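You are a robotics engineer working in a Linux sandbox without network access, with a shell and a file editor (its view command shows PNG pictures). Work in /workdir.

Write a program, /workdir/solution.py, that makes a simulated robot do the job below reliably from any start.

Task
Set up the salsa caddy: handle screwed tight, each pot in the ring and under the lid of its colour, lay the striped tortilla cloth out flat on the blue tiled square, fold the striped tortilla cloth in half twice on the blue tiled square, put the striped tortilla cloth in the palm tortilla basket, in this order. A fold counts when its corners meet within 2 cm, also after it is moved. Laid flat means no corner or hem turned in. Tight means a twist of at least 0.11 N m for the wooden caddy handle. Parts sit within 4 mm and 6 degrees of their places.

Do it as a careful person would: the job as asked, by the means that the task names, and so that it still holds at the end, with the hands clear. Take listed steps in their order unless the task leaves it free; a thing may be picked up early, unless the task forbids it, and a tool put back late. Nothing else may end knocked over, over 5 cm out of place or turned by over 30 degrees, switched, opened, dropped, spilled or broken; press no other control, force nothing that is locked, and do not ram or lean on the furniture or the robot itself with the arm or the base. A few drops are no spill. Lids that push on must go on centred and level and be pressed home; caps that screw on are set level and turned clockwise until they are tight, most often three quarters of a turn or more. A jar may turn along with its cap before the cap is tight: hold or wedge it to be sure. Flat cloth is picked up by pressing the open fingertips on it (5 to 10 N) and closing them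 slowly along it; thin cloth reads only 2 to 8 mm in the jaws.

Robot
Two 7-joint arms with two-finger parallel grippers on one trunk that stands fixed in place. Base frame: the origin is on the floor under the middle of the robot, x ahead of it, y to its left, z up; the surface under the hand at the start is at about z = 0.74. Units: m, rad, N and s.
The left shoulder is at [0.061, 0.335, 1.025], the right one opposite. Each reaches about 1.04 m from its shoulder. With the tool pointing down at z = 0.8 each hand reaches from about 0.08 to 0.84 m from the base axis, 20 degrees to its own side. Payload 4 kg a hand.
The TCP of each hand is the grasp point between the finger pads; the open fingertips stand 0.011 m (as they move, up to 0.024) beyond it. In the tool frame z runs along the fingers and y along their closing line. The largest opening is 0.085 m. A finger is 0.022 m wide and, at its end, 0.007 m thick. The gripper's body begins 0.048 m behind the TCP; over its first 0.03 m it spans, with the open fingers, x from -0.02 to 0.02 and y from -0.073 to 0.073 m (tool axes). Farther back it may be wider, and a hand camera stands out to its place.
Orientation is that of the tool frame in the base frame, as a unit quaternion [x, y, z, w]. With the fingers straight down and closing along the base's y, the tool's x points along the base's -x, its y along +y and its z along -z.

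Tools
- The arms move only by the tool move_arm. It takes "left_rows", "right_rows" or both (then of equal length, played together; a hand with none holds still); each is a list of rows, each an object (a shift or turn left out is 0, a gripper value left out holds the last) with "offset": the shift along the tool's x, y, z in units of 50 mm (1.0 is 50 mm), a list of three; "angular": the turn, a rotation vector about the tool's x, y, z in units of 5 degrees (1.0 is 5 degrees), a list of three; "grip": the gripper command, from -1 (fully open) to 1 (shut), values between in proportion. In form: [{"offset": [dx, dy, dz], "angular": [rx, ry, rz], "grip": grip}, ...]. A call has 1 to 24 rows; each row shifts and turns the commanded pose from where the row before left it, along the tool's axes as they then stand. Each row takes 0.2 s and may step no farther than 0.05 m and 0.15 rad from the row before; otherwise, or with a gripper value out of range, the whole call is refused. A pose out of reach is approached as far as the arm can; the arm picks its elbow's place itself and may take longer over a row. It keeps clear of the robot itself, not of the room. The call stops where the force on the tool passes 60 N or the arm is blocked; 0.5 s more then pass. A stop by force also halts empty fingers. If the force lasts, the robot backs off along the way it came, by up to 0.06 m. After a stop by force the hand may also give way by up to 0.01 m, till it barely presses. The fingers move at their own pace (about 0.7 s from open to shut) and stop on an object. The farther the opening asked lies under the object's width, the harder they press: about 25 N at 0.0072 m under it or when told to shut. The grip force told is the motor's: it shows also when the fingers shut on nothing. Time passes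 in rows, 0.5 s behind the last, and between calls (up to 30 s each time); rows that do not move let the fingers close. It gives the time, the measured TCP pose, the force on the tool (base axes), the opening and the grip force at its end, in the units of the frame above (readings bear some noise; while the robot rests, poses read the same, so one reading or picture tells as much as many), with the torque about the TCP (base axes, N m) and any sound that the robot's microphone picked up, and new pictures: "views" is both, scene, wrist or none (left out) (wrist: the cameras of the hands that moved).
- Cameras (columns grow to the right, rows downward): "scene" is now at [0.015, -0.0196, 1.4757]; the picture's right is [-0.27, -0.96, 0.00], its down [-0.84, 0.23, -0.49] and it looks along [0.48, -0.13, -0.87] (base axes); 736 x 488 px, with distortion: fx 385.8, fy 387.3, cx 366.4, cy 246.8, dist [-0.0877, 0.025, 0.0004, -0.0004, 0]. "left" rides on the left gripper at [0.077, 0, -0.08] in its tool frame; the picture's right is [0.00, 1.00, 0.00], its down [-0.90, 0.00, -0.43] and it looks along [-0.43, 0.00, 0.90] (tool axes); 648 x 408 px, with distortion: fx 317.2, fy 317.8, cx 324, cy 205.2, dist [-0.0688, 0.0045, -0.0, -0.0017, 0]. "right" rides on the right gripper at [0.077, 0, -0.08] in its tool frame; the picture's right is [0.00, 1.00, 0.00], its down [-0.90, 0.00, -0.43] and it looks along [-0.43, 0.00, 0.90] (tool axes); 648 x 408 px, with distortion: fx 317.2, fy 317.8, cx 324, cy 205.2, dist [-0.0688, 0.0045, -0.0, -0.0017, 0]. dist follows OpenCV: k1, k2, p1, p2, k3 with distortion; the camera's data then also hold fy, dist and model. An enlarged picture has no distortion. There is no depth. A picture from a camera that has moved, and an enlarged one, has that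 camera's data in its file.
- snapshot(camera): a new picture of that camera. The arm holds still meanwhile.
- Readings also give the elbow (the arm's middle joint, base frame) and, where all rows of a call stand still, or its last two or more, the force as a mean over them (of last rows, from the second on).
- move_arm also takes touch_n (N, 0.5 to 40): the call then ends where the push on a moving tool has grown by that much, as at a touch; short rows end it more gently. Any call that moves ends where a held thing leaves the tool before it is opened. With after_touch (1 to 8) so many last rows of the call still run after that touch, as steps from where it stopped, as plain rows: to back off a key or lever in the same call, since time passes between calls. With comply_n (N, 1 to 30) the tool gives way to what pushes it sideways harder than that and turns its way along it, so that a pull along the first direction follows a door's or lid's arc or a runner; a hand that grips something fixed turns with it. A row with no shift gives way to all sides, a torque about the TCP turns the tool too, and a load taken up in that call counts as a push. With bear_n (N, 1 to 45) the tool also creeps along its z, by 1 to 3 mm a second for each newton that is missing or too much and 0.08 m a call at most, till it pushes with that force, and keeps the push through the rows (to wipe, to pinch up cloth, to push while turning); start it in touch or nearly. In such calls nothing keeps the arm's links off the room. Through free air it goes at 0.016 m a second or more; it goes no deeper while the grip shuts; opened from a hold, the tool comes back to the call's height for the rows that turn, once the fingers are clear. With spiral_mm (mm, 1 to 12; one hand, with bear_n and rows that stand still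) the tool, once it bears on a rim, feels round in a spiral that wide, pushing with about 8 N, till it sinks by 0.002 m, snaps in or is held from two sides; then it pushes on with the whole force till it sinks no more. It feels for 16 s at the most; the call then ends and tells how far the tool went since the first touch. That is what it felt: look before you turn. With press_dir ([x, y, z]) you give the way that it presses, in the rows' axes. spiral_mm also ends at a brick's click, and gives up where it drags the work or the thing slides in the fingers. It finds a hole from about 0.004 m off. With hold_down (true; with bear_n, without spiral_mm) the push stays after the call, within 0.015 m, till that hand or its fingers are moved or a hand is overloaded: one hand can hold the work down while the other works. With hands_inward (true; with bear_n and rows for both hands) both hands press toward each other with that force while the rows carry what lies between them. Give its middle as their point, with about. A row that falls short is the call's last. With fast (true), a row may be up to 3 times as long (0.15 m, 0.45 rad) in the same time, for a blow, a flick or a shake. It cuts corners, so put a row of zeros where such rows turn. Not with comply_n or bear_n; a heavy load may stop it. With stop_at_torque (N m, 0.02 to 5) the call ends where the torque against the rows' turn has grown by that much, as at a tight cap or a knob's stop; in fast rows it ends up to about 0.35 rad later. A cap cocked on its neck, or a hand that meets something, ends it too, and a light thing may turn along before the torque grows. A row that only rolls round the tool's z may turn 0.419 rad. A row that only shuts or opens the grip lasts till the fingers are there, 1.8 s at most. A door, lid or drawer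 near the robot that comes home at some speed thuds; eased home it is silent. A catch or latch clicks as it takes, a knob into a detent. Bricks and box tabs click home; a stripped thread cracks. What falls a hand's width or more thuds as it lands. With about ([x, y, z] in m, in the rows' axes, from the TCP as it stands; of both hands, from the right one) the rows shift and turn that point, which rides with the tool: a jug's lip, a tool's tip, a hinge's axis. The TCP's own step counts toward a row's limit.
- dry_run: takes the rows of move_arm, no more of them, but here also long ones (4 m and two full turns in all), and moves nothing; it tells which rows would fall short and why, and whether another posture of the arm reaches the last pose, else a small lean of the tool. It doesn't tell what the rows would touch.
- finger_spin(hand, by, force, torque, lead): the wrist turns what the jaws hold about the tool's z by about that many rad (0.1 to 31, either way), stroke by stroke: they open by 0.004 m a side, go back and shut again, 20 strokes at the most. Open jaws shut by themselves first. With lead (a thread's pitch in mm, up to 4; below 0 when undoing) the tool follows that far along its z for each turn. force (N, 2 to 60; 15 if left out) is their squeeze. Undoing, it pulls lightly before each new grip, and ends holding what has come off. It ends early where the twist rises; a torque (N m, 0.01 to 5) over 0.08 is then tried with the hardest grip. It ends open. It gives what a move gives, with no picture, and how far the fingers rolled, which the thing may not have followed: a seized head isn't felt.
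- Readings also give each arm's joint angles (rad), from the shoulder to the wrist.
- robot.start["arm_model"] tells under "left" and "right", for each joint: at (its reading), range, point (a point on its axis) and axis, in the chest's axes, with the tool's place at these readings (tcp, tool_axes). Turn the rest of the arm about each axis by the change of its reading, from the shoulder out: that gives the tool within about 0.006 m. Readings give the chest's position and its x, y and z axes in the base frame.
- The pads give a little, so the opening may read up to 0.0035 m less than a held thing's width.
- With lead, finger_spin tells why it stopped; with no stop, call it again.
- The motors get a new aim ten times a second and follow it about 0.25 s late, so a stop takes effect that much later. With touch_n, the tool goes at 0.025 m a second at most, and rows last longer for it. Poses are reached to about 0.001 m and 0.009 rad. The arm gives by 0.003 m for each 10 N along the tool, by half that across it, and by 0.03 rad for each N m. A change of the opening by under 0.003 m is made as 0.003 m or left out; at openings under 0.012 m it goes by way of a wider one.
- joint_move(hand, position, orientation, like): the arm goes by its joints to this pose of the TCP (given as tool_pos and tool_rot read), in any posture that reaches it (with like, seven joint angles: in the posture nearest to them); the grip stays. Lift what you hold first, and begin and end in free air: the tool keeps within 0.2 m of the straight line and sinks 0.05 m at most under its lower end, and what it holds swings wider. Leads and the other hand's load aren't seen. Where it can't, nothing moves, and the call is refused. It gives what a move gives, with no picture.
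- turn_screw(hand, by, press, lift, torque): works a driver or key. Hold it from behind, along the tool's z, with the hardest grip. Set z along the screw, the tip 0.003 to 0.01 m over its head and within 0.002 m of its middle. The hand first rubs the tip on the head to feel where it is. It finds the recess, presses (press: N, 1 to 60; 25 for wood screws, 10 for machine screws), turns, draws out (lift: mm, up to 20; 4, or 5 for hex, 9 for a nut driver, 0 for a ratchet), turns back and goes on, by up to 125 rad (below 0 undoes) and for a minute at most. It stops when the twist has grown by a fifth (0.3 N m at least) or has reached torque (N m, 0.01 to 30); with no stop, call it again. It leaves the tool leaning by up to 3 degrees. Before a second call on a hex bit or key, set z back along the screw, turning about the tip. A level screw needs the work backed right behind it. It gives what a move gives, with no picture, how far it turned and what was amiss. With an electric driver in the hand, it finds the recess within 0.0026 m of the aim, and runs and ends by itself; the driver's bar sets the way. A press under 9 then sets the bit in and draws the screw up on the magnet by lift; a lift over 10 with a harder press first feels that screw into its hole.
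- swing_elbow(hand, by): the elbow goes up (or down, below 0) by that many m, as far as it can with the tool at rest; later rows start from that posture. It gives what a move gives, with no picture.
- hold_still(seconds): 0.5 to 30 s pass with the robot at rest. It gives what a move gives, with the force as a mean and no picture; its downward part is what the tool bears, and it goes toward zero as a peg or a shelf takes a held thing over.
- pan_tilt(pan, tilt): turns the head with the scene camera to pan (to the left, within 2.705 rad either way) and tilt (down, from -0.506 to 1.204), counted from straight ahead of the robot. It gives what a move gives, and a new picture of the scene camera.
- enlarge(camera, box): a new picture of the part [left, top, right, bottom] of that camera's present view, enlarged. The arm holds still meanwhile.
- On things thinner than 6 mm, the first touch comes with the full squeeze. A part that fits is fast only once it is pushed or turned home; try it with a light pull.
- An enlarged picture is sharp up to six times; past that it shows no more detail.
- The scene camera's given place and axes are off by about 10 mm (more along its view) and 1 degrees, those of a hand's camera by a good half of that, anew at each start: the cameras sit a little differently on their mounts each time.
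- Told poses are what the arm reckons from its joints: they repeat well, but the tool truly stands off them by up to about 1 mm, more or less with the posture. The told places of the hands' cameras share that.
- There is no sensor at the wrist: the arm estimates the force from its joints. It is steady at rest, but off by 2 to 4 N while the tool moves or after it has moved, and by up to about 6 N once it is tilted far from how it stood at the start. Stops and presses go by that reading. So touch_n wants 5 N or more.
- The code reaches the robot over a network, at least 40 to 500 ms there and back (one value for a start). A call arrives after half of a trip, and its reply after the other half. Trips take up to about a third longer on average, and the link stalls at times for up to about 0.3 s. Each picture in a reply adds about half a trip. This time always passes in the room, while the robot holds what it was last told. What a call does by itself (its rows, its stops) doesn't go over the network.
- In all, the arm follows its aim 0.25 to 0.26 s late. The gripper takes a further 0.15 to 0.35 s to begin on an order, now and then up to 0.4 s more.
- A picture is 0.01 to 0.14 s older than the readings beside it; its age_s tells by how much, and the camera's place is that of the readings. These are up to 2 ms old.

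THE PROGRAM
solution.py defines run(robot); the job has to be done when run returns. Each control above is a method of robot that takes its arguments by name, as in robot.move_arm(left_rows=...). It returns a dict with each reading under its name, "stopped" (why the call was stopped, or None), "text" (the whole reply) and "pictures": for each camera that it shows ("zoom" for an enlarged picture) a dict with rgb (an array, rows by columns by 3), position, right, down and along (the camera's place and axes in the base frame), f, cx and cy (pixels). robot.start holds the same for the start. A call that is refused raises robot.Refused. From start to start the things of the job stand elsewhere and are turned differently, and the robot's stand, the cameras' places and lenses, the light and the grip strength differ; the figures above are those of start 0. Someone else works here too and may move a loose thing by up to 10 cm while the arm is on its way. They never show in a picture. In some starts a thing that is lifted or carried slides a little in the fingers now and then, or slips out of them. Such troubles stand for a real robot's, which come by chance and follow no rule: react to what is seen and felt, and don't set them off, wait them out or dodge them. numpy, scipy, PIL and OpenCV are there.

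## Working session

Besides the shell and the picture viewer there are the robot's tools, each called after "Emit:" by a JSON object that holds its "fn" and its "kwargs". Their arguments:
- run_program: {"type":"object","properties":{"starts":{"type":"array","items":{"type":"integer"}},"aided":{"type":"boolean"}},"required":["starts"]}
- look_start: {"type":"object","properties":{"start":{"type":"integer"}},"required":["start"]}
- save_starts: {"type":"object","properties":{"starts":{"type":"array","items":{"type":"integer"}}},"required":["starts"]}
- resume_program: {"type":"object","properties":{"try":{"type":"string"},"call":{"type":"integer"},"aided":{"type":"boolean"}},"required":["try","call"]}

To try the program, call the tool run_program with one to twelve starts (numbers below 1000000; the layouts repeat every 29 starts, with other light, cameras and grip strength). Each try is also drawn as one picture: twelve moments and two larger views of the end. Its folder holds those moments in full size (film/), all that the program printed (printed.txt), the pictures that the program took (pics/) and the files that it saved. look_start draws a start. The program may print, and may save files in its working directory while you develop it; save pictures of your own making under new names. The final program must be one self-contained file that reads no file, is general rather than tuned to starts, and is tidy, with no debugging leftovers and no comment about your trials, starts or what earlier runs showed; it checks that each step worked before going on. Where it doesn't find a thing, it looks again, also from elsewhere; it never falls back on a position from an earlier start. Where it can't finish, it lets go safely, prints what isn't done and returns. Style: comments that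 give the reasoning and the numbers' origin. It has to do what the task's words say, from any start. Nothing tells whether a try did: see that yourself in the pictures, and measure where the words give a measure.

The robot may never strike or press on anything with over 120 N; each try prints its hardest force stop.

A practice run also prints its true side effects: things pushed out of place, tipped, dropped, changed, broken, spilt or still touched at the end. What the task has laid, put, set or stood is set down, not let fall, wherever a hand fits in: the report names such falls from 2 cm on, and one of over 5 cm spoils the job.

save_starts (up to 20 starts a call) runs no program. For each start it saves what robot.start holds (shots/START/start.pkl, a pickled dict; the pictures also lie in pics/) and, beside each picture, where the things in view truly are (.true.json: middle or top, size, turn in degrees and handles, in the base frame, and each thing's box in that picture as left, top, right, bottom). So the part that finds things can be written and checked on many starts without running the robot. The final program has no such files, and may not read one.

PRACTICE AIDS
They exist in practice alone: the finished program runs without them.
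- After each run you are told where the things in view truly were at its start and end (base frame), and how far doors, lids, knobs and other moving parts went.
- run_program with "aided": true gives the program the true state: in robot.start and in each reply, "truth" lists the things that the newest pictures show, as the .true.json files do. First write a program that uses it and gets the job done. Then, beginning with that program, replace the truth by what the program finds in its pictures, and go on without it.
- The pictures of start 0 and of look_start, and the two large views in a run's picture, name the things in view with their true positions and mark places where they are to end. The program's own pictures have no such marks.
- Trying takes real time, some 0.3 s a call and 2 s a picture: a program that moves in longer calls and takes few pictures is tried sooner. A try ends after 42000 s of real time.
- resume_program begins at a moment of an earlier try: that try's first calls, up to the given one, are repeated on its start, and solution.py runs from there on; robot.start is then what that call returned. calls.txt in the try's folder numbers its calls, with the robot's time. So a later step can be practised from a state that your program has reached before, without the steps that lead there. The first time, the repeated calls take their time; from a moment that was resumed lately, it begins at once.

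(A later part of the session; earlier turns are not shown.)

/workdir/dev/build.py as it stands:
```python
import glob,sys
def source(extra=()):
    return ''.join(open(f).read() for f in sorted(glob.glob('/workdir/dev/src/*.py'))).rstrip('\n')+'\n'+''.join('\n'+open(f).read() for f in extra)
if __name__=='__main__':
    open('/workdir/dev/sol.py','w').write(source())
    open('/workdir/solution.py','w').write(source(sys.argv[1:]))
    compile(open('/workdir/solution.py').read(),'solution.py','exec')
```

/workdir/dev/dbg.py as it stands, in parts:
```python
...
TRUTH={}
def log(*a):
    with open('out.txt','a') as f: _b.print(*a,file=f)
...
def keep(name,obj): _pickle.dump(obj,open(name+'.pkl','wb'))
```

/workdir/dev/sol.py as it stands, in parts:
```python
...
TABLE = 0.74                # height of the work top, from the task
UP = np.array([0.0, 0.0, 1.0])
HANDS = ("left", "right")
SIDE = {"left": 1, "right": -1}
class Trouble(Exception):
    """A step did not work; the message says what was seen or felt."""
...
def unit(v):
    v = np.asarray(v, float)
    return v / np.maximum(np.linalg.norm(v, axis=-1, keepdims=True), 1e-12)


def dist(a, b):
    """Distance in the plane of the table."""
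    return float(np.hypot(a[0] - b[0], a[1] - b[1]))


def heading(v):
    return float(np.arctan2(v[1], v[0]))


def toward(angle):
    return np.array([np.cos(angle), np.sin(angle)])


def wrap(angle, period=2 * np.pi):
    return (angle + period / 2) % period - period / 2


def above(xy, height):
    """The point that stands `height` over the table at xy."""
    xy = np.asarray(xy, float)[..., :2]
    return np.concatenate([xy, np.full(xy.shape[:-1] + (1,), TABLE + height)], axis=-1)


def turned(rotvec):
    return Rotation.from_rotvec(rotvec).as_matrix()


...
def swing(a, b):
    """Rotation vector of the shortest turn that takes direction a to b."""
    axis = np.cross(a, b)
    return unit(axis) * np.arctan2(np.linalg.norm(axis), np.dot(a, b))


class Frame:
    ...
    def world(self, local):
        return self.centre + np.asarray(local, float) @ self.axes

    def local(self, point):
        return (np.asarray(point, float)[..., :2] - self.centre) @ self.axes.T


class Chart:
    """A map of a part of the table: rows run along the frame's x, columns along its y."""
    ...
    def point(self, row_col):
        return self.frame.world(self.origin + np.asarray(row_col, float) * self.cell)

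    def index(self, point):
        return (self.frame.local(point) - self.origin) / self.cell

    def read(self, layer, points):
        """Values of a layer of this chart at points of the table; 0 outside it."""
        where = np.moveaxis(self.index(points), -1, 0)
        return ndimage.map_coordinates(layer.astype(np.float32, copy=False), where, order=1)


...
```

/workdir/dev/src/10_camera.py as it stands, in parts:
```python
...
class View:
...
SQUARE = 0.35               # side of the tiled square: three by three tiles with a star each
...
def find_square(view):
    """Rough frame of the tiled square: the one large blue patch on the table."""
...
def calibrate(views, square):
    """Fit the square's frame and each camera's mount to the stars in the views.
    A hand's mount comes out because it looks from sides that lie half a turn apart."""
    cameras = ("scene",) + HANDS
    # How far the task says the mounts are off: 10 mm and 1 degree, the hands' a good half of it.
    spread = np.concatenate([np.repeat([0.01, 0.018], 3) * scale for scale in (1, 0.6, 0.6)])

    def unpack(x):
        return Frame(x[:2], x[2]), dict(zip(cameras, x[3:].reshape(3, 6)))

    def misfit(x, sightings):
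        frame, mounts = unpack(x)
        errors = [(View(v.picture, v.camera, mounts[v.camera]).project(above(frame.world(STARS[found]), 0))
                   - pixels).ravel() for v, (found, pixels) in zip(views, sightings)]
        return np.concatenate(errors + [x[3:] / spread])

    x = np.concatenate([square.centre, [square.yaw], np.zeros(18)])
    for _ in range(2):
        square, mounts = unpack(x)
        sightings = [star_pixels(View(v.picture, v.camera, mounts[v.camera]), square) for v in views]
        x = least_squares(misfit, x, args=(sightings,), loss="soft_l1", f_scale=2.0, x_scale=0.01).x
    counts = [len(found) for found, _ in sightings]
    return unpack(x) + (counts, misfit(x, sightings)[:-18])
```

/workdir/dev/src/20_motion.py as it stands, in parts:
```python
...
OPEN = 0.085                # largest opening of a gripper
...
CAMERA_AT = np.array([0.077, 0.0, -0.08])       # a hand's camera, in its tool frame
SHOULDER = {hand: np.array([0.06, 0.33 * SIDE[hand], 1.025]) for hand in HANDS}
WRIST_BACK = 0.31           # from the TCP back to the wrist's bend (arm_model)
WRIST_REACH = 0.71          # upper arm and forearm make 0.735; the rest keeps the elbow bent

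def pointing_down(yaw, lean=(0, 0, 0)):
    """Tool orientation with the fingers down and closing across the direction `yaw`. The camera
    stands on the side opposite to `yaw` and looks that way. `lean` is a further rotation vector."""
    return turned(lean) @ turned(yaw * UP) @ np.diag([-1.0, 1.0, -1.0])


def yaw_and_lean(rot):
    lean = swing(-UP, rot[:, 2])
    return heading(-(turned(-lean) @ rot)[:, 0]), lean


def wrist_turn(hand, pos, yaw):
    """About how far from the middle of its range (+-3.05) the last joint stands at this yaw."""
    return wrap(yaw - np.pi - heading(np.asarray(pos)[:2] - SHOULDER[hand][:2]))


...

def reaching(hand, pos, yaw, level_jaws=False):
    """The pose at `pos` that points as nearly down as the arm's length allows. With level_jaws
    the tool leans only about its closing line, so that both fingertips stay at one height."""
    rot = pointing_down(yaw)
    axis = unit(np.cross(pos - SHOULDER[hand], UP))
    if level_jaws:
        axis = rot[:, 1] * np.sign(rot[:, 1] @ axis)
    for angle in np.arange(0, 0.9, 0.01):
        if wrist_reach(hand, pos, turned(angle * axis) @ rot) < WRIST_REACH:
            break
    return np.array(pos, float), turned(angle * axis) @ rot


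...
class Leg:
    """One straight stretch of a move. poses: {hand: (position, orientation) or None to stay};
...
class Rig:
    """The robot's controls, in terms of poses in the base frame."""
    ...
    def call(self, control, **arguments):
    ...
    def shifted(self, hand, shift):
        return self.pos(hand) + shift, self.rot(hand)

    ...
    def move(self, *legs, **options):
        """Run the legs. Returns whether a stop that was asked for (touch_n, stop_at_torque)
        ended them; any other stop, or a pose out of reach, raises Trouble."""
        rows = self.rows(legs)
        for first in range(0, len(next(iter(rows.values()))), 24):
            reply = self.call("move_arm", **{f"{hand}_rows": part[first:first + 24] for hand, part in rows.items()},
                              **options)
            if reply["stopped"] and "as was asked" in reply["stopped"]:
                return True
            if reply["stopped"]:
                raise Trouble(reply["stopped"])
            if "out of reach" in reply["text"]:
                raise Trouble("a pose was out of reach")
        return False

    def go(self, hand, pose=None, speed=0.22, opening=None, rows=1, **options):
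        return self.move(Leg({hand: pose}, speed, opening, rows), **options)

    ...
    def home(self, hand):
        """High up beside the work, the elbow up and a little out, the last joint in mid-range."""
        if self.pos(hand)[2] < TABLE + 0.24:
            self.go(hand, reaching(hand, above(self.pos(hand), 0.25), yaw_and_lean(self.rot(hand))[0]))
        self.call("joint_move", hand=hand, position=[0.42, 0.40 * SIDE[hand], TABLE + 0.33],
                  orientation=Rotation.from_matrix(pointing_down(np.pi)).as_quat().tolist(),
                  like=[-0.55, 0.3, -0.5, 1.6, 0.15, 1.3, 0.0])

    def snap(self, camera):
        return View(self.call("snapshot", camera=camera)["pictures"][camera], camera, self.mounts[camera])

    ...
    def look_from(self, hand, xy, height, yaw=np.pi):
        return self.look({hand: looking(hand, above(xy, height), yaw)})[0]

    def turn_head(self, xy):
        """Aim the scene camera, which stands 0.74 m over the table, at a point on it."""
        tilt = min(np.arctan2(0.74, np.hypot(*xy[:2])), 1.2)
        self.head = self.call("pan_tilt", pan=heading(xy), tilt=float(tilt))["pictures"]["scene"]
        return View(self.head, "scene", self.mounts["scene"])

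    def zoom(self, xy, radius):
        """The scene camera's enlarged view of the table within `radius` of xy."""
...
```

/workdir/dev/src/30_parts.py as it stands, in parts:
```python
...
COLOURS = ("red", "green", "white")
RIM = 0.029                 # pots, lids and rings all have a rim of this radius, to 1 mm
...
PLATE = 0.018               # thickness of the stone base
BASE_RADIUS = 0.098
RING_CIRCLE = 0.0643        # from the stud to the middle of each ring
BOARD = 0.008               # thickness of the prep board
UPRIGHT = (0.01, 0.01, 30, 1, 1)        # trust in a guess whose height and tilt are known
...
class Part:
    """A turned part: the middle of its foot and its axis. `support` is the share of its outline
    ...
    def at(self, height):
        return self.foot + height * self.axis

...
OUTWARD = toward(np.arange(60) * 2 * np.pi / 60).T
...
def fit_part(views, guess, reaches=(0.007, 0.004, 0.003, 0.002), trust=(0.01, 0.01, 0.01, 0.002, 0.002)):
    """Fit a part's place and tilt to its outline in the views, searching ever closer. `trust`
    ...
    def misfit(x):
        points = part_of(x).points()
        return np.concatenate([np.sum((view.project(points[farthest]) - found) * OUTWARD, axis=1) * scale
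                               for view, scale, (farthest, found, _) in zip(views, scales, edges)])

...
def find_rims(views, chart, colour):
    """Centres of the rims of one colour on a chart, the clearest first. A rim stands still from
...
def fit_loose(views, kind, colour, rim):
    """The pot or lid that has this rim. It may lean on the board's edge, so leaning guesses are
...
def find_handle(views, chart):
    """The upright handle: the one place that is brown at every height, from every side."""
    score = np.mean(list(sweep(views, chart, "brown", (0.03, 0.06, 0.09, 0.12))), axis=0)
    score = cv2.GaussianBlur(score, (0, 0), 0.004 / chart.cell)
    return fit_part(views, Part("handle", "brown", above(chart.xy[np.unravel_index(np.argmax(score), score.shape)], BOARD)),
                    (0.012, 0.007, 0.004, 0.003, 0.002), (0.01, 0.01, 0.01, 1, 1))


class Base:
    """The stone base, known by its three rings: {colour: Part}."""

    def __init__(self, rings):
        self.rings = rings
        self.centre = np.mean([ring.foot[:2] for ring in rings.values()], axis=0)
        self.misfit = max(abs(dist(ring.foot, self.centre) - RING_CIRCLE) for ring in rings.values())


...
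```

```bash
cd /workdir/dev && python3 - <<'E'
s=open('src/30_parts.py').read()
a=s.index('class Base:')
s=s[:a]+'''class Layout:
    """Where the caddy's parts are, from a set of views. `rings`: the middle of each ring's floor;
    `filled`: the colours whose ring holds a pot; `loose`: the pots and lids not yet in place."""

    def __init__(self, views, chart):
        rims = {colour: find_rims(views, chart, colour) for colour in COLOURS}
        # The base is where three rims, one of each colour, lie evenly round a middle.
        three = min(itertools.product(*rims.values()), key=unevenness, default=None)
        if three is None or unevenness(three) > 0.012:
            raise Trouble("the base's three rings were not seen")
        self.tops, self.loose = {}, {}
        for colour, on_base in zip(COLOURS, three):
            kind = "pot" if on_base[2] > TABLE + 0.045 else "ring"      # their rims: 0.06 and 0.03 high
            self.tops[colour] = fit_part(views, Part(kind, colour, above(on_base, PLATE)), trust=UPRIGHT)
            for rim in rims[colour]:
                if rim is on_base:
                    continue
                part = fit_loose(views, "pot" if rim[2] > TABLE + 0.03 else "lid", colour, rim)
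                if part.support > 0.45:
                    self.loose.setdefault((part.kind, colour), part)
        self.rings = {colour: top.foot for colour, top in self.tops.items()}
        self.filled = [colour for colour, top in self.tops.items() if top.kind == "pot"]
        self.stud = np.mean(list(self.rings.values()), axis=0)
        self.handle = find_handle(views, chart)
        if self.handle.support < 0.4:
            raise Trouble("the handle was not seen standing")
        self.handle_on = dist(self.handle.foot, self.stud) < 0.006

    def obstacles(self, but):
        """(place, radius, height of the top) of all that stands on the table but one part."""
        things = [(self.stud, BASE_RADIUS, PLATE + 0.014)]
        things += [(self.rings[colour], RIM, PLATE + (0.066 if but.kind == "lid" else 0.042))
                   for colour in self.filled]
        things += [(part.at(0.03), RIM, 0.055) if part.kind == "pot" else (part.at(0.02), 0.015, 0.04)
                   for part in self.loose.values() if part is not but]
        return things


def unevenness(three):
    """How far three points are from lying as the base's rings do."""
    return max(abs(dist(a, b) - np.sqrt(3) * RING_CIRCLE) for a, b in itertools.combinations(three, 2))


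'''
open('src/30_parts.py','w').write(s)
s=open('src/20_motion.py').read()
s=s.replace('''def yaw_and_lean(rot):''','''def fingertips(opening):
    """How far the fingertips stand beyond the TCP: they swing on 57 mm links, from 0.024 m shut
    to 0.011 m open."""
    return 0.024 - 0.057 + np.sqrt(0.057 ** 2 - ((opening - 0.012) / 2) ** 2)


def yaw_and_lean(rot):''')
s=s.replace('''WRIST_REACH = 0.71 ''','''WRIST_REACH = 0.722''')
s=s.replace('''def reaching(hand, pos, yaw, level_jaws=False):
    """The pose at `pos` that points as nearly down as the arm's length allows. With level_jaws
    the tool leans only about its closing line, so that both fingertips stay at one height."""
    rot = pointing_down(yaw)''','''def reaching(hand, pos, yaw, lean=(0, 0, 0), level_jaws=False):
    """The pose at `pos` with this yaw and lean, leaning further only if the arm is too short. With
    level_jaws it does so about its closing line, so that both fingertips stay at one height."""
    rot = pointing_down(yaw, lean)''')
s=s.replace('''"as was asked" in reply["stopped"]''','''"asked" in reply["stopped"]''')
open('src/20_motion.py','w').write(s)
s=open('src/10_camera.py').read()
s=s.replace('''    for _ in range(2):
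        square, mounts = unpack(x)''','''    for _ in range(3):
        square, mounts = unpack(x)''')
s=s.replace('''    counts = [len(found) for found, _ in sightings]
    return unpack(x) + (counts, misfit(x, sightings)[:-18])''','''    errors = misfit(x, sightings)[:-18]
    if len(errors) < 40 or np.median(np.abs(errors)) > 2:       # a good fit leaves under 1 pixel
        raise Trouble("the stars of the tiled square were not made out")
    return unpack(x)''')
open('src/10_camera.py','w').write(s)
E
cat > src/40_caddy.py <<'E'
# ---------------------------------------------------------------- setting up the caddy

# For each kind of part: its width in the jaws, the opening to come down with, and the TCP's height
# over its foot. The pads then cover a pot's upright wall, a lid's knob and the handle's head.
GRASP = {"pot": (0.057, 0.072, 0.040), "lid": (0.016, 0.036, 0.040), "handle": (0.028, 0.05, 0.104)}
WRIST_LIMIT = 2.7           # of the last joint's 3.05 rad


class Caddy:
    """Builds the caddy with the right hand, on whose side all its parts lie."""

    hand = "right"

    def __init__(self, rig, square):
        self.rig, self.square = rig, square
        self.layout = None
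        self.held = None        # the part in the jaws, in the tool's frame

    def survey(self):
        """Look over the table right of the square; if that fails, again from higher and wider."""
        close = [(x, y, 0.33) for x, y in ((-0.08, -0.1), (-0.1, -0.3), (-0.08, -0.5), (0.12, -0.44), (0.03, -0.3),
                                           (0.12, -0.16))]
        wide = [(x, y, 0.42) for x, y in ((0.1, 0.0), (-0.1, 0.0), (-0.05, -0.2), (-0.12, -0.4), (-0.05, -0.6),
                                          (0.14, -0.55), (0.16, -0.38), (0.14, -0.22))]
        for stations in (close, wide):
            views = [self.rig.look_from(self.hand, self.square.world((x, y)), height) for x, y, height in stations]
            try:
                self.layout = Layout(views, Chart(self.square, (-0.26, 0.34), (-0.68, 0.12), 0.0025))
                return self.layout
            except Trouble:
                if stations is wide:
                    raise

    def stands(self, view, part):
        """Whether a new view still shows the part where it was found."""
        again = fit_part([view], part, (0.005, 0.003, 0.002), UPRIGHT)
        note("stands", part, again.support, dist(again.foot, part.foot))
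        return again.support > 0.3 and dist(again.foot, part.foot) < 0.004

    def grasp_yaw(self, part, wanted):
        """The yaw that keeps the fingers clearest of the part's neighbours and the camera clear of
        the handle; among equally good ones, the nearest to the wrist turn that is wanted."""
        def merit(turn):
            along = toward(middle + turn)
            fingers = [part.at(0.03)[:2] + side * (GRASP[part.kind][1] / 2 + 0.008) * along[::-1] * [1, -1]
                       for side in (-1, 1)]
            room = [dist(finger, place) - radius for finger in fingers
                    for place, radius, _ in self.layout.obstacles(part)]
            room.append(dist(part.at(0.12)[:2] - CAMERA_AT[0] * along, self.layout.stud) - 0.07)
            return (0 if part.kind == "handle" else min(min(room), 0.03)) - 0.002 * abs(turn - wanted)

        middle = np.pi + heading(part.foot - SHOULDER[self.hand])
        return middle + max(np.arange(-2.2, 2.21, 0.1), key=merit)

    def pick(self, part, wanted_turn=0.0):
        """Take a part along its own axis, and lift it a little."""
        rig, hand = self.rig, self.hand
        width, opening, height = GRASP[part.kind]
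        yaw = self.grasp_yaw(part, wanted_turn)
        lean = swing(UP, part.axis) * (part.tilt > 0.1)     # less than 6 degrees is the fit's noise
        pos, rot = reaching(hand, part.at(height), yaw, lean)
        near = pos - 0.045 * rot[:, 2]
        rig.move(Leg({hand: reaching(hand, above(near, 0.2), yaw, lean)}, opening=OPEN), Leg({hand: (near, rot)}))
        if not self.stands(rig.snap(hand), part):
            raise Trouble(f"the {part} is no longer where it was seen")
        rig.move(Leg({hand: None}, opening=opening), Leg({hand: (pos + 0.02 * part.axis, rot)}, 0.06))
        if rig.go(hand, (pos, rot), 0.025, touch_n=8):
            raise Trouble(f"the fingers met something on the way to the {part}")
        rig.move(Leg({hand: None}, opening=(opening, width), rows=3), Leg({hand: None}, opening=0))
        if abs(rig.opening(hand) - width) > 0.005:
            raise Trouble(f"the jaws read {rig.opening(hand):.3f} m, not the width of the {part}")
        # The pads centre and align the part along their closing line, the tool's y.
        axis = unit(rig.rot(hand).T @ turned(lean) @ UP * [1, 0, 1])
        middle = rig.rot(hand).T @ (part.at(height) - rig.pos(hand)) * [1, 0, 1]
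        self.held = Part(part.kind, part.colour, middle - height * axis, axis)
        rig.go(hand, rig.shifted(hand, 0.018 * UP), 0.04)

    def held_now(self):
        pos, rot, held = self.rig.pos(self.hand), self.rig.rot(self.hand), self.held
        return Part(held.kind, held.colour, pos + rot @ held.foot, rot @ held.axis)

    def holding_at(self, foot, yaw):
        """The pose that has the held part upright with its foot at this point."""
        lean = swing(pointing_down(yaw) @ self.held.axis, UP)
        _, rot = reaching(self.hand, foot - pointing_down(yaw, lean) @ self.held.foot, yaw, lean)
        return foot - rot @ self.held.foot, rot

    def check_hold(self):
        """Feel that the part is still held, see how it sits now, and see that the base has stayed."""
        rig, hand = self.rig, self.hand
        if abs(rig.opening(hand) - GRASP[self.held.kind][0]) > 0.008:
            raise Trouble(f"the {self.held} slipped out of the fingers")
        view = rig.snap(hand)
        seen = fit_part([view], self.held_now(), (0.008, 0.005, 0.003, 0.002), (0.1, 0.1, 0.1, 0.01, 0.01))
        note("held", self.held_now(), seen)
        if seen.support > 0.5:
            self.held = Part(seen.kind, seen.colour, rig.rot(hand).T @ (seen.foot - rig.pos(hand)),
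                             rig.rot(hand).T @ seen.axis)
        others = [top for colour, top in self.layout.tops.items() if colour != self.held.colour]
        if not any([self.stands(view, top) for top in others]):
            raise Trouble("the base is no longer where it was seen")

    def route(self, part, goal, yaw):
        """Poses that carry the held part to over `goal`: low, but 15 mm clear of what it crosses,
        and round the mounted handle, which is taller than the fingers are long."""
        hand, stud, start = self.hand, self.layout.stud[:2], self.held_now().foot[:2]
        share = np.linspace(0, 1, 13)
        first = wrist_turn(hand, start, yaw_and_lean(self.rig.rot(hand))[0])
        turns = first + (wrist_turn(hand, goal, yaw) - first) * share
        yaws = turns + np.pi + np.linspace(*(heading(end[:2] - SHOULDER[hand][:2]) for end in (start, goal)), len(share))
        points = np.linspace(start, goal[:2], len(share))
        if part.kind != "handle":
            bearings = heading(start - stud) + wrap(heading(goal[:2] - stud) - heading(start - stud)) * share
            # Room needed from the handle with the hand's back, its knuckles or its camera toward it.
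            needed = np.interp(np.abs(wrap(yaws - bearings - np.pi)), [0.5, 1.2, np.pi], [0.064, 0.11, 0.14])
            radii = np.maximum(np.linspace(dist(start, stud), dist(goal, stud), len(share)), needed)
            points[1:-1] = (stud + radii[:, None] * toward(bearings).T)[1:-1]
        heights = [max([BOARD] + [top for place, radius, top in self.layout.obstacles(part)
                                  if dist(point, place) < radius + 0.055]) + 0.015 for point in points]
        heights = ndimage.maximum_filter1d(heights, 3)
        heights = np.minimum(np.maximum.accumulate(heights), np.maximum.accumulate(heights[::-1])[::-1])
        return [self.holding_at(above(point, height), angle) for point, height, angle in zip(points, heights, yaws)]

    def follow(self, poses):
        self.rig.move(*(Leg({self.hand: pose}, 0.1) for pose in poses))

    def lower(self, foot, yaw):
        """Lower the held part till it touches; returns how far over `foot` its own foot stopped."""
        self.rig.go(self.hand, self.holding_at(foot - 0.006 * UP, yaw), 0.015, touch_n=6)
        return self.held_now().foot[2] - foot[2]

    def release(self, kind):
        self.rig.go(self.hand, opening=GRASP[kind][1])
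        self.held = None
        yaw, lean = yaw_and_lean(self.rig.rot(self.hand))
        self.rig.move(*(Leg({self.hand: reaching(self.hand, pos, yaw, lean)}, speed) for pos, speed in
                        ((self.rig.pos(self.hand) + 0.035 * UP, 0.06), (above(self.rig.pos(self.hand), 0.2), 0.15))))

    def bring(self, part, goal, yaw, seat):
        """Carry a part to `goal` and let `seat` set it in; if that fails, put it back."""
        way = []
        try:
            self.pick(part, wrist_turn(self.hand, goal, yaw))
            way = self.route(part, goal, yaw)
            self.follow(way)
            self.check_hold()
            seat(goal, yaw)
        except Trouble:
            if way and self.rig.opening(self.hand) > GRASP[part.kind][0] - 0.008:
                self.follow(way[::-1])
                self.lower(above(part.foot, 0), yaw_and_lean(way[0][1])[0])
            raise
        finally:
            self.release(part.kind)

    def onto_stud(self, goal, yaw):
        """The handle's bore takes the stud from about 1.2 mm off and then sinks 9 mm onto the
        thread, which begins 5 mm over the plate. Try the aim, then two circles round it."""
        for offset in [(0, 0), *0.0017 * OUTWARD[::10], *0.0032 * OUTWARD[::5]]:
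            aim = goal + [*offset, 0]
            self.rig.go(self.hand, self.holding_at(aim + 0.018 * UP, yaw), 0.03)
            gap = self.lower(aim, yaw)
            note("peck", offset, gap)
            if gap < 0.009:
                return
            self.rig.go(self.hand, self.rig.shifted(self.hand, 0.004 * UP))
        raise Trouble("the handle did not go onto the stud")

    def into_seat(self, goal, yaw):
        """A pot in its ring, or a lid on its pot. One that lands on the rim stops 6 to 12 mm high."""
        for offset in [(0, 0), *0.002 * OUTWARD[::10]]:
            aim = goal + [*offset, 0]
            self.rig.go(self.hand, self.holding_at(aim + 0.017 * UP, yaw), 0.06)
            gap = self.lower(aim, yaw)
            note("seat", self.held, offset, gap)
            if gap < 0.003:
                return
            self.rig.go(self.hand, self.rig.shifted(self.hand, 0.008 * UP))
            self.check_hold()
        raise Trouble(f"the {self.held} did not go into its seat")

    def tighten(self):
        """Spin the handle down its five turns of 1.25 mm thread, and prove the twist."""
        rig, hand = self.rig, self.hand
        _, opening, height = GRASP["handle"]
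        pos = self.layout.handle.at(height)
        yaw = np.pi + heading(pos - SHOULDER[hand])
        rig.move(Leg({hand: reaching(hand, above(pos, 0.2), yaw)}, opening=OPEN),
                 Leg({hand: reaching(hand, pos + 0.045 * UP, yaw)}))
        if not self.stands(rig.snap(hand), self.layout.handle):
            raise Trouble("the base is no longer where it was seen")
        rig.go(hand, reaching(hand, pos, yaw), 0.06, opening)
        try:
            for _ in range(3):
                rig.call("finger_spin", hand=hand, by=31, force=20, torque=0.16, lead=1.25)
                # The torque reading drifts as the arm moves, so only its change at rest counts.
                rig.go(hand, opening=0)
                stopped = rig.go(hand, (rig.pos(hand), turned(-0.15 * UP) @ rig.rot(hand)), rows=16, stop_at_torque=0.2)
                twisting = rig.state[f"{hand}_moment"][2]
                rig.go(hand, opening=opening)
                note("twist", stopped, twisting - rig.state[f"{hand}_moment"][2])
                if stopped or twisting - rig.state[f"{hand}_moment"][2] > 0.14:
                    return self.make_room()
            raise Trouble("the handle did not get tight")
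        finally:
            self.release("handle")

    def make_room(self):
        """If the base crowds the square, lift it aside by its handle, by less than the 5 cm allowed."""
        rig, hand = self.rig, self.hand
        overlap = self.square.local(self.layout.stud)[1] + BASE_RADIUS + SQUARE / 2
        shift = np.append(-self.square.axes[1] * min(overlap + 0.03, 0.044), 0)
        if overlap < -0.015 or any(dist(self.layout.stud + shift, part.foot) < BASE_RADIUS + RIM + 0.01
                                   for part in self.layout.loose.values()):
            return
        rig.go(hand, opening=0)
        rig.move(*(Leg({hand: rig.shifted(hand, step)}, 0.025) for step in (0.012 * UP, shift + 0.012 * UP, shift)))

    def mount_handle(self):
        if not self.survey().handle_on:
            stud = self.layout.stud
            self.bring(self.layout.handle, stud, np.pi + heading(stud - SHOULDER[self.hand]), self.onto_stud)
            if not self.survey().handle_on:
                raise Trouble("the handle does not stand on the stud")
        self.tighten()
        self.layout = None

    def place(self, kind, colour):
        """One pot or lid; the survey that checks it also serves the next part."""
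        def in_place():
            return colour in self.layout.filled and (kind, colour) not in self.layout.loose

        layout = self.layout or self.survey()
        try:
            if (kind, colour) in layout.loose and (kind == "pot" or colour in layout.filled):
                goal = layout.rings[colour] + (0.036 * UP if kind == "lid" else 0)     # a lid's plug is 6 mm deep
                # The hand's flat back goes toward the handle, as far as the wrist's range allows.
                yaw = heading(layout.stud - goal)
                turn = wrist_turn(self.hand, goal, yaw)
                self.bring(layout.loose[kind, colour], goal, yaw - turn + np.clip(turn, -WRIST_LIMIT, WRIST_LIMIT),
                           self.into_seat)
                self.survey()
            if not in_place():
                raise Trouble(f"the {colour} {kind} is not seen in its place")
        except Trouble:
            self.layout = None
            raise


E
cat > src/90_main.py <<'E'
# ---------------------------------------------------------------- the job

def find_workplace(rig):
    """Find the tiled square with the head, then use its stars to calibrate all three cameras."""
    for hand in HANDS:
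        rig.home(hand)
    for aim in ((0.5, 0.0), (0.5, 0.25), (0.5, -0.25), (0.8, 0.0)):
        square = find_square(rig.turn_head(np.array(aim)))
        if square:
            break
    else:
        raise Trouble("the blue tiled square was not seen")
    rig.turn_head(square.world((0, 0.05)))
    views = [rig.zoom(square.centre, 0.25)]
    for hand in HANDS:
        side = SIDE[hand]
        views += [rig.look_from(hand, square.world(eye), height, yaw) for eye, height, yaw in (
            ((0, 0.03 * side), 0.4, np.pi + side * np.pi / 2), ((0, 0), 0.4, np.pi),
            ((0, 0), 0.4, np.pi - side * np.pi / 2), ((0.05, 0.05 * side), 0.3, np.pi))]
        rig.home(hand)
    square, rig.mounts = calibrate(views, square)
    return square


def persist(step, *arguments, tries=4):
    """Run a step, which looks anew each time, until it works."""
    for left in range(tries - 1, -1, -1):
        try:
            return step(*arguments)
        except Trouble as trouble:
            print(f"{step.__name__}: {trouble}")
            if not left:
                raise
E
cat >> dbg.py <<'E'
NAME={'red pot':'red salsa pot','green pot':'green salsa pot','white pot':'white cream pot','red lid':'red pot lid','green lid':'green pot lid','white lid':'white pot lid','brown handle':'wooden caddy handle'}
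HALF={'pot':.021,'lid':.015,'handle':.062}
def perr(p):
    t=TRUTH.get(NAME.get(str(p)))
    s=f"{p} s{p.support:.2f} t{np.degrees(p.tilt):.0f}"
    return s+(f"/{t['tilt']} e{((p.at(HALF[p.kind])-t['centre'])*1e3).round(1)}" if t else f" {p.foot}")
def note(tag,*a):
    log('NOTE',tag,*[perr(x) if isinstance(x,Part) and tag!='seat' else (round(float(x),4) if isinstance(x,(float,np.floating)) else x) for x in a])
def print(*a): log('PRINT',*a)
_lay=Layout.__init__
def _dlay(self,views,chart):
    _lay(self,views,chart); t=TRUTH.get('stone caddy base')
    log('NOTE layout stud',((self.stud-t['centre'])[:2]*1e3).round(1) if t else self.stud,self.filled,[round(t.support,2) for t in self.tops.values()],perr(self.handle),'|',' | '.join(perr(p) for p in self.loose.values()))
Layout.__init__=_dlay
E
cat > y3.py <<'E'
def run(robot):
    rig=Rig(robot)
    try:
        square=persist(find_workplace,rig); keep('cal',(square.centre,square.yaw,rig.mounts,TRUTH)); log('NOTE square',(square.centre-TRUTH['blue tiled square']['top'][:2])*1e3,square.yaw)
        caddy=Caddy(rig,square)
        persist(caddy.mount_handle)
        for kind in ('pot','lid'):
            for colour in COLOURS: persist(caddy.place,kind,colour,tries=3)
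    except Exception: log(_tb.format_exc())
    for n in ['stone caddy base',*NAME.values()]: log('END',n,TRUTH[n]['centre'],TRUTH[n]['tilt'],TRUTH[n]['foot_top_z'])
E
python3 build.py dbg.py y3.py
```

```text
(no output)
```

Emit:
{"fn": "run_program", "kwargs": {"starts": [5,16,24,27], "aided": true}}

```text
start 5: the program ran to its end; ended at 408 s after 178 calls; force stops 0; side effects: none; picture: runs/009_start5/film.png
truly, at the start (base frame, m): stone caddy base middle [0.745, -0.329, 0.756], turned -86.0 degrees; red salsa pot middle [0.615, -0.142, 0.761], turned 25.0 degrees; red pot lid middle [0.48, -0.326, 0.763], turned -86.0 degrees; green salsa pot middle [0.578, -0.29, 0.769], turned 48.0 degrees; green pot lid middle [0.455, -0.417, 0.763], turned -131.0 degrees; white cream pot middle [0.465, -0.509, 0.769], turned -179.0 degrees; white pot lid middle [0.475, -0.248, 0.763], turned -86.0 degrees; wooden caddy handle middle [0.56, -0.477, 0.81], turned -86.0 degrees; striped tortilla cloth middle [0.824, 0.321, 0.756], its own corners [[0.946, 0.318, 0.755], [0.868, 0.375, 0.747], [0.75, 0.266, 0.741], [0.849, 0.29, 0.744]], 23% lying open; blue tiled square top [0.615, -0.02, 0.74], turned 90.0 degrees; tortilla basket top [0.54, 0.318, 0.745], turned -85.0 degrees; purple prep board middle [0.522, -0.359, 0.744], turned -86.0 degrees; palm tortilla basket middle [0.54, 0.318, 0.76], turned -85.0 degrees
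truly, at the end (base frame, m): stone caddy base middle [0.745, -0.329, 0.756], turned -86.0 degrees; red salsa pot middle [0.621, -0.136, 0.761], turned 23.0 degrees; red pot lid middle [0.48, -0.326, 0.763], turned -86.0 degrees; green salsa pot middle [0.578, -0.29, 0.769], turned 48.0 degrees; green pot lid middle [0.455, -0.417, 0.763], turned -131.0 degrees; white cream pot middle [0.465, -0.509, 0.769], turned -179.0 degrees; white pot lid middle [0.475, -0.248, 0.763], turned -86.0 degrees; wooden caddy handle middle [0.745, -0.329, 0.82], turned -68.0 degrees; striped tortilla cloth middle [0.824, 0.321, 0.756], its own corners [[0.946, 0.318, 0.755], [0.868, 0.375, 0.747], [0.75, 0.266, 0.741], [0.849, 0.29, 0.744]], 23% lying open; blue tiled square top [0.615, -0.02, 0.74], turned 90.0 degrees; tortilla basket top [0.54, 0.318, 0.745], turned -85.0 degrees; purple prep board middle [0.522, -0.359, 0.744], turned -86.0 degrees; palm tortilla basket middle [0.54, 0.318, 0.76], turned -85.0 degrees; caddy leaflet middle [1.019, -0.045, 0.873], turned -78.0 degrees

start 16: the program ran to its end; ended at 249 s after 104 calls; force stops 0; side effects: none; picture: runs/009_start16/film.png
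truly, at the start (base frame, m): stone caddy base middle [0.585, -0.22, 0.756], turned -90.0 degrees; red salsa pot middle [0.423, -0.136, 0.769], turned -94.0 degrees; red pot lid middle [0.322, -0.246, 0.763], turned -91.0 degrees; green salsa pot middle [0.402, -0.247, 0.769], turned -91.0 degrees; green pot lid middle [0.276, -0.32, 0.762], turned -172.0 degrees; white cream pot middle [0.401, -0.325, 0.769], turned -91.0 degrees; white pot lid middle [0.323, -0.168, 0.763], turned -91.0 degrees; wooden caddy handle middle [0.39, -0.403, 0.81], turned -91.0 degrees; striped tortilla cloth middle [0.668, 0.474, 0.757], its own corners [[0.78, 0.442, 0.75], [0.714, 0.498, 0.742], [0.664, 0.479, 0.771], [0.723, 0.442, 0.779]], 20% lying open; blue tiled square top [0.465, 0.08, 0.74], turned 90.0 degrees; tortilla basket top [0.393, 0.397, 0.745], turned -87.0 degrees; palm tortilla basket middle [0.393, 0.397, 0.76], turned -87.0 degrees; purple prep board middle [0.362, -0.283, 0.744], turned -91.0 degrees
truly, at the end (base frame, m): stone caddy base middle [0.585, -0.22, 0.756], turned -90.0 degrees; red salsa pot middle [0.424, -0.136, 0.769], turned -93.0 degrees; red pot lid middle [0.322, -0.246, 0.763], turned -91.0 degrees; green salsa pot middle [0.402, -0.247, 0.769], turned -91.0 degrees; green pot lid middle [0.276, -0.32, 0.762], turned -172.0 degrees; white cream pot middle [0.401, -0.325, 0.769], turned -91.0 degrees; white pot lid middle [0.323, -0.168, 0.763], turned -91.0 degrees; wooden caddy handle middle [0.585, -0.22, 0.822], turned 86.0 degrees; striped tortilla cloth middle [0.668, 0.474, 0.757], its own corners [[0.78, 0.442, 0.75], [0.714, 0.498, 0.742], [0.664, 0.479, 0.771], [0.723, 0.442, 0.779]], 20% lying open; blue tiled square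 top [0.465, 0.08, 0.74], turned 90.0 degrees; tortilla basket top [0.393, 0.397, 0.745], turned -87.0 degrees; palm tortilla basket middle [0.393, 0.397, 0.76], turned -87.0 degrees; purple prep board middle [0.362, -0.283, 0.744], turned -91.0 degrees

start 24: the program ran to its end; ended at 463 s after 200 calls; force stops 0; side effects: spilled 5 ml or g; something was spilt; picture: runs/009_start24/film.png
truly, at the start (base frame, m): stone caddy base middle [0.603, -0.378, 0.756], turned -107.0 degrees; red salsa pot middle [0.461, -0.173, 0.765], turned 123.0 degrees; red pot lid middle [0.323, -0.286, 0.763], turned -90.0 degrees; green salsa pot middle [0.274, -0.446, 0.767], turned -102.0 degrees; green pot lid middle [0.322, -0.364, 0.763], turned -90.0 degrees; white cream pot middle [0.402, -0.365, 0.769], turned -90.0 degrees; white pot lid middle [0.323, -0.208, 0.763], turned -90.0 degrees; wooden caddy handle middle [0.392, -0.443, 0.81], turned -90.0 degrees; striped tortilla cloth middle [0.652, 0.429, 0.758], its own corners [[0.774, 0.419, 0.741], [0.714, 0.461, 0.747], [0.612, 0.415, 0.741], [0.701, 0.394, 0.767]], 20% lying open; blue tiled square top [0.465, 0.03, 0.74], turned 90.0 degrees; tortilla basket top [0.385, 0.345, 0.745], turned -89.0 degrees; palm tortilla basket middle [0.385, 0.345, 0.76], turned -89.0 degrees; purple prep board middle [0.362, -0.322, 0.744], turned -90.0 degrees; caddy leaflet middle [0.848, 0.004, 0.873], turned -97.0 degrees
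truly, at the end (base frame, m): stone caddy base middle [0.603, -0.377, 0.756], turned -106.0 degrees; red salsa pot middle [0.665, -0.395, 0.779], turned 94.0 degrees; red pot lid middle [0.321, -0.286, 0.763], turned -91.0 degrees; green salsa pot middle [0.272, -0.446, 0.768], turned -100.0 degrees; green pot lid middle [0.32, -0.364, 0.763], turned -91.0 degrees; white cream pot middle [0.4, -0.365, 0.769], turned -91.0 degrees; white pot lid middle [0.322, -0.208, 0.763], turned -91.0 degrees; wooden caddy handle middle [0.603, -0.377, 0.82], turned -72.0 degrees; striped tortilla cloth middle [0.652, 0.429, 0.758], its own corners [[0.774, 0.419, 0.741], [0.714, 0.461, 0.747], [0.612, 0.415, 0.741], [0.701, 0.394, 0.767]], 20% lying open; blue tiled square top [0.465, 0.03, 0.74], turned 90.0 degrees; tortilla basket top [0.385, 0.345, 0.745], turned -89.0 degrees; palm tortilla basket middle [0.385, 0.345, 0.76], turned -89.0 degrees; purple prep board middle [0.36, -0.322, 0.744], turned -91.0 degrees; caddy leaflet middle [0.848, 0.004, 0.873], turned -97.0 degrees

start 27: the program ran to its end; ended at 404 s after 152 calls; force stops 0; side effects: none; picture: runs/009_start27/film.png
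truly, at the start (base frame, m): stone caddy base middle [0.68, -0.072, 0.756], turned 96.0 degrees; red salsa pot middle [0.515, -0.111, 0.769], turned -90.0 degrees; red pot lid middle [0.42, -0.361, 0.763], turned -171.0 degrees; green salsa pot middle [0.515, -0.189, 0.769], turned -90.0 degrees; green pot lid middle [0.435, -0.267, 0.763], turned -90.0 degrees; white cream pot middle [0.566, -0.276, 0.766], turned 142.0 degrees; white pot lid middle [0.424, -0.057, 0.759], turned -80.0 degrees; wooden caddy handle middle [0.505, -0.345, 0.81], turned -90.0 degrees; striped tortilla cloth middle [0.807, 0.51, 0.759], its own corners [[0.893, 0.436, 0.745], [0.862, 0.518, 0.741], [0.799, 0.525, 0.777], [0.853, 0.456, 0.788]], 20% lying open; blue tiled square top [0.565, 0.13, 0.74], turned 90.0 degrees; tortilla basket top [0.497, 0.453, 0.745], turned -94.0 degrees; palm tortilla basket middle [0.497, 0.453, 0.76], turned -94.0 degrees; purple prep board middle [0.475, -0.225, 0.744], turned -90.0 degrees
truly, at the end (base frame, m): stone caddy base middle [0.68, -0.117, 0.756], turned 95.0 degrees; red salsa pot middle [0.516, -0.111, 0.769], turned -90.0 degrees; red pot lid middle [0.42, -0.361, 0.763], turned -171.0 degrees; green salsa pot middle [0.515, -0.189, 0.769], turned -90.0 degrees; green pot lid middle [0.435, -0.267, 0.763], turned -90.0 degrees; white cream pot middle [0.566, -0.276, 0.766], turned 142.0 degrees; white pot lid middle [0.424, -0.057, 0.759], turned -80.0 degrees; wooden caddy handle middle [0.68, -0.117, 0.82], turned -61.0 degrees; striped tortilla cloth middle [0.807, 0.51, 0.759], its own corners [[0.893, 0.436, 0.745], [0.862, 0.518, 0.741], [0.799, 0.525, 0.777], [0.853, 0.456, 0.788]], 20% lying open; blue tiled square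 top [0.565, 0.13, 0.74], turned 90.0 degrees; tortilla basket top [0.497, 0.453, 0.745], turned -94.0 degrees; purple prep board middle [0.475, -0.225, 0.744], turned -90.0 degrees; palm tortilla basket middle [0.497, 0.453, 0.76], turned -94.0 degrees; caddy leaflet middle [0.929, -0.037, 0.873], turned -94.0 degrees
```

```bash
cd /workdir && for s in 5 16 24 27; do echo == $s; grep -E "^(NOTE|PRINT|[A-Za-z]*Error)|finger_spin" runs/009_start$s/out.txt | sed -e 's/  */ /g' | awk '/layout/{n++; if(n>1) next} {print}' | cut -c1-330 | head -24; done; cat runs/009_start24/printed.txt
```

```text
== 5
NOTE square [-0.1174 0.9715] -0.002069531019188359
NOTE layout stud [-0.6 0.9] [] [np.float64(0.67), np.float64(0.66), np.float64(0.74)] brown handle s0.80 t0/0 e[ 0.8 0.7 -0.5] | red lid s0.85 t3/0 e[ 1.1 0.4 -0.6] | red pot s0.90 t1/0 e[ 1.1 1.4 -0.6] | green lid s0.86 t2/0 e[ 0.2 -0.2 -1.2] | green pot s0.87 t2/0 e[ 0.6 0.5 -2.1] | white pot s0.93 t0/0 e[ 0.5 0.4 -1.4] | whit
NOTE stands brown handle s0.80 t0/0 e[ 0.8 0.7 -0.5] 0.8833 0.0007
NOTE held brown handle s0.00 t0/0 e[-0.2 0.9 -0.3] brown handle s0.90 t1/0 e[-2.1 0.4 -3. ]
NOTE stands red ring s0.67 t0 [ 0.8079 -0.3223 0.758 ] 1.0 0.003
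NOTE stands green ring s0.66 t0 [ 0.709 -0.2761 0.758 ] 0.6531 0.0021
NOTE stands white ring s0.74 t0 [ 0.7164 -0.386 0.758 ] 0.9833 0.0012
NOTE peck (0, 0) 0.0018
NOTE stands brown handle s0.60 t0/0 e[ 0.8 1.9 -0.4] 0.8833 0.0028
 #81 finger_spin t=192.1 real=198 {'hand': 'right', 'by': 31, 'force': 20, 'torque': 0.16, 'lead': 1.25} r[0] p=[0.7451, -0.3287, 0.865] F=[0.2, -0.9, -1.1] Mz=0.08 o=0.0416 g=0.2 q7=-2.817 e=[0.4349, -0.2882, 1.2118] ['fingers rolled: 15.533', 'strokes: 6']
NOTE twist False 0.02
 #85 finger_spin t=261.1 real=284 {'hand': 'right', 'by': 31, 'force': 20, 'torque': 0.16, 'lead': 1.25} r[0] p=[0.7453, -0.3293, 0.8636] F=[0.3, -0.2, -1.3] Mz=0.04 o=0.0416 g=0.0 q7=0.073 e=[0.436, -0.339, 1.214] the twist at the wrist rose to the torque asked for ['fingers rolled: 9.268', 'strokes: 6']
NOTE twist True -0.04
NOTE stands red pot s0.92 t2/0 e[ 1.4 1.7 -0.8] 0.9985 0.0013
NOTE held red pot s0.00 t7/7 e[ 1.6 0.6 -0.5] red pot s0.76 t5/7 e[-0.4 -0.2 -2.3]
NOTE stands green ring s0.52 t0 [ 0.709 -0.2765 0.758 ] 0.75 0.0025
NOTE stands white ring s0.51 t0 [ 0.7172 -0.3862 0.758 ] 0.7254 0.0018
NOTE seat red pot (0, 0) 0.007
NOTE held red pot s0.00 t5/7 e[-0.7 0.2 -2.1] red pot s0.67 t4/7 e[-1.5 0. -2.6]
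NOTE stands green ring s0.52 t0 [ 0.709 -0.2765 0.758 ] 0.0 0.0
NOTE stands white ring s0.51 t0 [ 0.7172 -0.3862 0.758 ] 0.0 0.0
PRINT place: the base is no longer where it was seen
NOTE stands red pot s0.85 t1/0 e[ 0.9 1.2 -0.1] 1.0 0.0009
NOTE held red pot s0.00 t6/6 e[1.5 0.5 0.2] red pot s0.65 t6/6 e[ 0.8 -0.5 -0.5]
== 16
NOTE square [-0.032 -0.4619] 0.0004858724125161324
NOTE layout stud [-0.4 -0.7] [] [np.float64(0.8), np.float64(0.73), np.float64(0.92)] brown handle s0.79 t0/0 e[0.3 0.1 0.7] | red lid s1.00 t1/0 e[ 0.8 -0.8 0.9] | red pot s0.81 t1/0 e[-0.4 -0.8 -0.1] | green pot s0.95 t2/0 e[ 0.1 -0.8 -0.6] | green lid s0.90 t24/24 e[-0.4 -1.3 -0.7] | white lid s0.97 t3/0 e[ 1.5 -0.8 1.6] | wh
NOTE stands brown handle s0.79 t0/0 e[0.3 0.1 0.7] 0.9667 0.0005
NOTE held brown handle s0.00 t0/0 e[-0.9 0. 1.4] brown handle s0.90 t1/0 e[ 0.5 -0.2 1.5]
NOTE stands red ring s0.80 t0 [ 0.6484 -0.2209 0.758 ] 1.0 0.0007
NOTE stands green ring s0.73 t0 [ 0.5526 -0.1656 0.758 ] 0.7143 0.0015
NOTE stands white ring s0.92 t0 [ 0.5529 -0.2756 0.758 ] 0.8278 0.0008
NOTE peck (0, 0) 0.0057
NOTE stands brown handle s0.55 t0/0 e[ 0.1 -0.8 0.7] 1.0 0.0006
 #66 finger_spin t=184.4 real=195 {'hand': 'right', 'by': 31, 'force': 20, 'torque': 0.16, 'lead': 1.25} r[0] p=[0.5853, -0.2204, 0.8664] F=[-0.1, -0.8, -0.4] Mz=-0.17 o=0.0412 g=0.0 q7=-2.969 e=[0.3098, -0.1349, 1.302] ['fingers rolled: 16.057', 'strokes: 6']
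NOTE twist True -0.03
NOTE stands red pot s0.77 t1/0 e[-0.5 -1.1 -0.4] 0.7992 0.0002
NOTE held red pot s0.00 t0/0 e[-0.2 0.4 -0.2] red pot s0.69 t4/0 e[-1.8 -0.2 -2.1]
NOTE stands green ring s0.80 t0 [ 0.5532 -0.1652 0.758 ] 0.4 0.002
NOTE stands white ring s0.82 t0 [ 0.5527 -0.276 0.758 ] 0.4015 0.0011
NOTE seat red pot (0, 0) 0.0049
NOTE held red pot s0.00 t0/4 e[-1.7 -0.1 -2.6] red pot s0.72 t1/4 e[-1.4 -0.1 -2.1]
NOTE stands green ring s0.80 t0 [ 0.5532 -0.1652 0.758 ] 0.0 0.0
NOTE stands white ring s0.82 t0 [ 0.5527 -0.276 0.758 ] 0.0 0.0
PRINT place: the base is no longer where it was seen
PRINT place: a pose was out of reach
PRINT place: a pose was out of reach
== 24
NOTE square [ 0.5093 -0.2062] 0.0005373955029356805
NOTE layout stud [0. 0.3] [] [np.float64(0.68), np.float64(0.71), np.float64(0.93)] brown handle s0.76 t0/0 e[0.4 0.2 0.7] | red lid s1.00 t1/0 e[ 0.2 -0.9 0.5] | red pot s0.97 t14/14 e[ 0.3 -0.8 -0.8] | green lid s0.80 t2/0 e[ 0.2 -1.9 -0.1] | green pot s0.65 t22/24 e[-5.7 6.2 -1.7] | white pot s0.99 t2/0 e[ 0.5 -0.5 -0.1] | wh
NOTE stands brown handle s0.76 t0/0 e[0.4 0.2 0.7] 0.7667 0.0003
NOTE held brown handle s0.00 t1/0 e[ 0.6 -0.1 0.7] brown handle s1.00 t1/0 e[ 1.7 -0.5 1.1]
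NOTE stands red ring s0.68 t0 [ 0.6641 -0.3963 0.758 ] 1.0 0.0009
NOTE stands green ring s0.71 t0 [ 0.5878 -0.3153 0.758 ] 0.7544 0.0026
NOTE stands white ring s0.93 t0 [ 0.5572 -0.4215 0.758 ] 0.8122 0.0007
NOTE peck (0, 0) 0.006
NOTE stands brown handle s1.00 t0/0 e[ 1. -0. -0.4] 0.9 0.0008
 #65 finger_spin t=186.4 real=206 {'hand': 'right', 'by': 31, 'force': 20, 'torque': 0.16, 'lead': 1.25} r[0] p=[0.6038, -0.3771, 0.8637] F=[-2.1, -1.7, 2.0] Mz=-0.04 o=0.041 g=0.0 q7=-3.063 e=[0.3341, -0.4828, 1.305] ['fingers rolled: 15.184', 'strokes: 6']
NOTE twist False 0.0
 #69 finger_spin t=255.9 real=302 {'hand': 'right', 'by': 31, 'force': 20, 'torque': 0.16, 'lead': 1.25} r[0] p=[0.6025, -0.3773, 0.8619] F=[0.0, 1.3, 1.1] Mz=-0.23 o=0.0414 g=0.0 q7=-0.621 e=[0.35, -0.5669, 1.218] the twist at the wrist rose to the torque asked for ['fingers rolled: 9.477', 'strokes: 6']
NOTE twist True -0.03
NOTE stands red pot s1.00 t14/14 e[ 0.9 -0.3 -0.4] 1.0 0.0001
NOTE held red pot s0.00 t0/0 e[ 0.5 -0.6 -0.1] red pot s0.76 t3/0 e[-3.1 0.8 -2.9]
NOTE stands green ring s0.72 t0 [ 0.5883 -0.3148 0.758 ] 0.425 0.0021
NOTE stands white ring s0.99 t0 [ 0.5577 -0.4214 0.758 ] 0.45 0.0011
NOTE seat red pot (0, 0) 0.0032
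NOTE held red pot s0.00 t0/3 e[-2.3 1. -3.1] red pot s0.81 t0/3 e[-2.7 0.6 -2.9]
NOTE stands green ring s0.72 t0 [ 0.5883 -0.3148 0.758 ] 0.0 0.0
NOTE stands white ring s0.99 t0 [ 0.5577 -0.4214 0.758 ] 0.0 0.0
PRINT place: the base is no longer where it was seen
NOTE stands red pot s0.98 t14/14 e[ 1.5 -0.5 -0.1] 0.9992 0.0003
NOTE held red pot s0.00 t0/1 e[ 1. 0.1 -0. ] red pot s0.81 t3/1 e[-3.1 1.5 -3.6]
== 27
NOTE square [0.5596 0.5822] 0.00806837513144865
NOTE layout stud [-0.4 -0.2] [] [np.float64(0.77), np.float64(0.52), np.float64(0.77)] brown handle s0.61 t0/0 e[ 2.1 0.7 -0.4] | red lid s0.80 t3/0 e[ 2. 0.3 -1.6] | red pot s0.90 t0/0 e[ 0.5 0.6 -0.9] | green lid s0.76 t4/0 e[-0. -0.3 -1.3] | green pot s0.87 t2/0 e[ 0.4 1. -2.1] | white lid s0.91 t10/13 e[0.4 0.5 1.5] | white 
NOTE stands brown handle s0.61 t0/0 e[ 2.1 0.7 -0.4] 0.75 0.001
NOTE held brown handle s0.00 t0/0 e[ 2.1 1.5 -0.6] brown handle s0.89 t1/0 e[ 2.6 1. -0.9]
NOTE stands red ring s0.77 t0 [ 0.6164 -0.0787 0.758 ] 0.3446 0.003
NOTE stands green ring s0.52 t0 [ 0.7169 -0.125 0.758 ] 0.85 0.0058
NOTE stands white ring s0.77 t0 [ 0.7056 -0.013 0.758 ] 0.9 0.0026
NOTE peck (0, 0) 0.013
NOTE peck [0.0017 0. ] 0.0043
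NOTE stands brown handle s0.69 t0/0 e[ 1.4 -0. -1.7] 0.9167 0.0011
 #69 finger_spin t=180.2 real=202 {'hand': 'right', 'by': 31, 'force': 20, 'torque': 0.16, 'lead': 1.25} r[0] p=[0.6801, -0.0719, 0.863] F=[0.6, 2.2, -0.6] Mz=-0.06 o=0.0412 g=0.1 q7=-2.803 e=[0.3789, -0.148, 1.23] ['fingers rolled: 15.533', 'strokes: 6']
NOTE twist False -0.03
 #73 finger_spin t=249.9 real=298 {'hand': 'right', 'by': 31, 'force': 20, 'torque': 0.16, 'lead': 1.25} r[0] p=[0.6798, -0.0726, 0.8616] F=[-1.1, 0.5, -0.2] Mz=-0.14 o=0.0416 g=0.0 q7=0.052 e=[0.4038, -0.204, 1.2319] the twist at the wrist rose to the torque asked for ['fingers rolled: 9.25', 'strokes: 6']
NOTE twist True -0.04
NOTE stands red pot s0.77 t2/0 e[ 0.5 1.2 -1.5] 0.7667 0.0015
NOTE held red pot s0.00 t0/0 e[-0.2 0.6 -1.1] red pot s0.87 t1/0 e[-1.4 1.7 -1.8]
NOTE stands green ring s0.52 t0 [ 0.7167 -0.1699 0.758 ] 0.1002 0.0054
NOTE stands white ring s0.61 t0 [ 0.7072 -0.0579 0.758 ] 0.2279 0.0048
PRINT place: the base is no longer where it was seen
NOTE stands red pot s0.86 t0/0 e[ 0.6 0.1 -1.5] 0.9667 0.0023
NOTE held red pot s0.00 t0/0 e[-0.1 0.1 -1. ] red pot s0.85 t1/0 e[-1.6 1.2 -1.8]
NOTE stands green ring s0.51 t0 [ 0.7167 -0.17 0.758 ] 0.1522 0.0059
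NOTE stands white ring s0.56 t0 [ 0.7067 -0.0584 0.758 ] 0.225 0.0039
PRINT place: the base is no longer where it was seen
```

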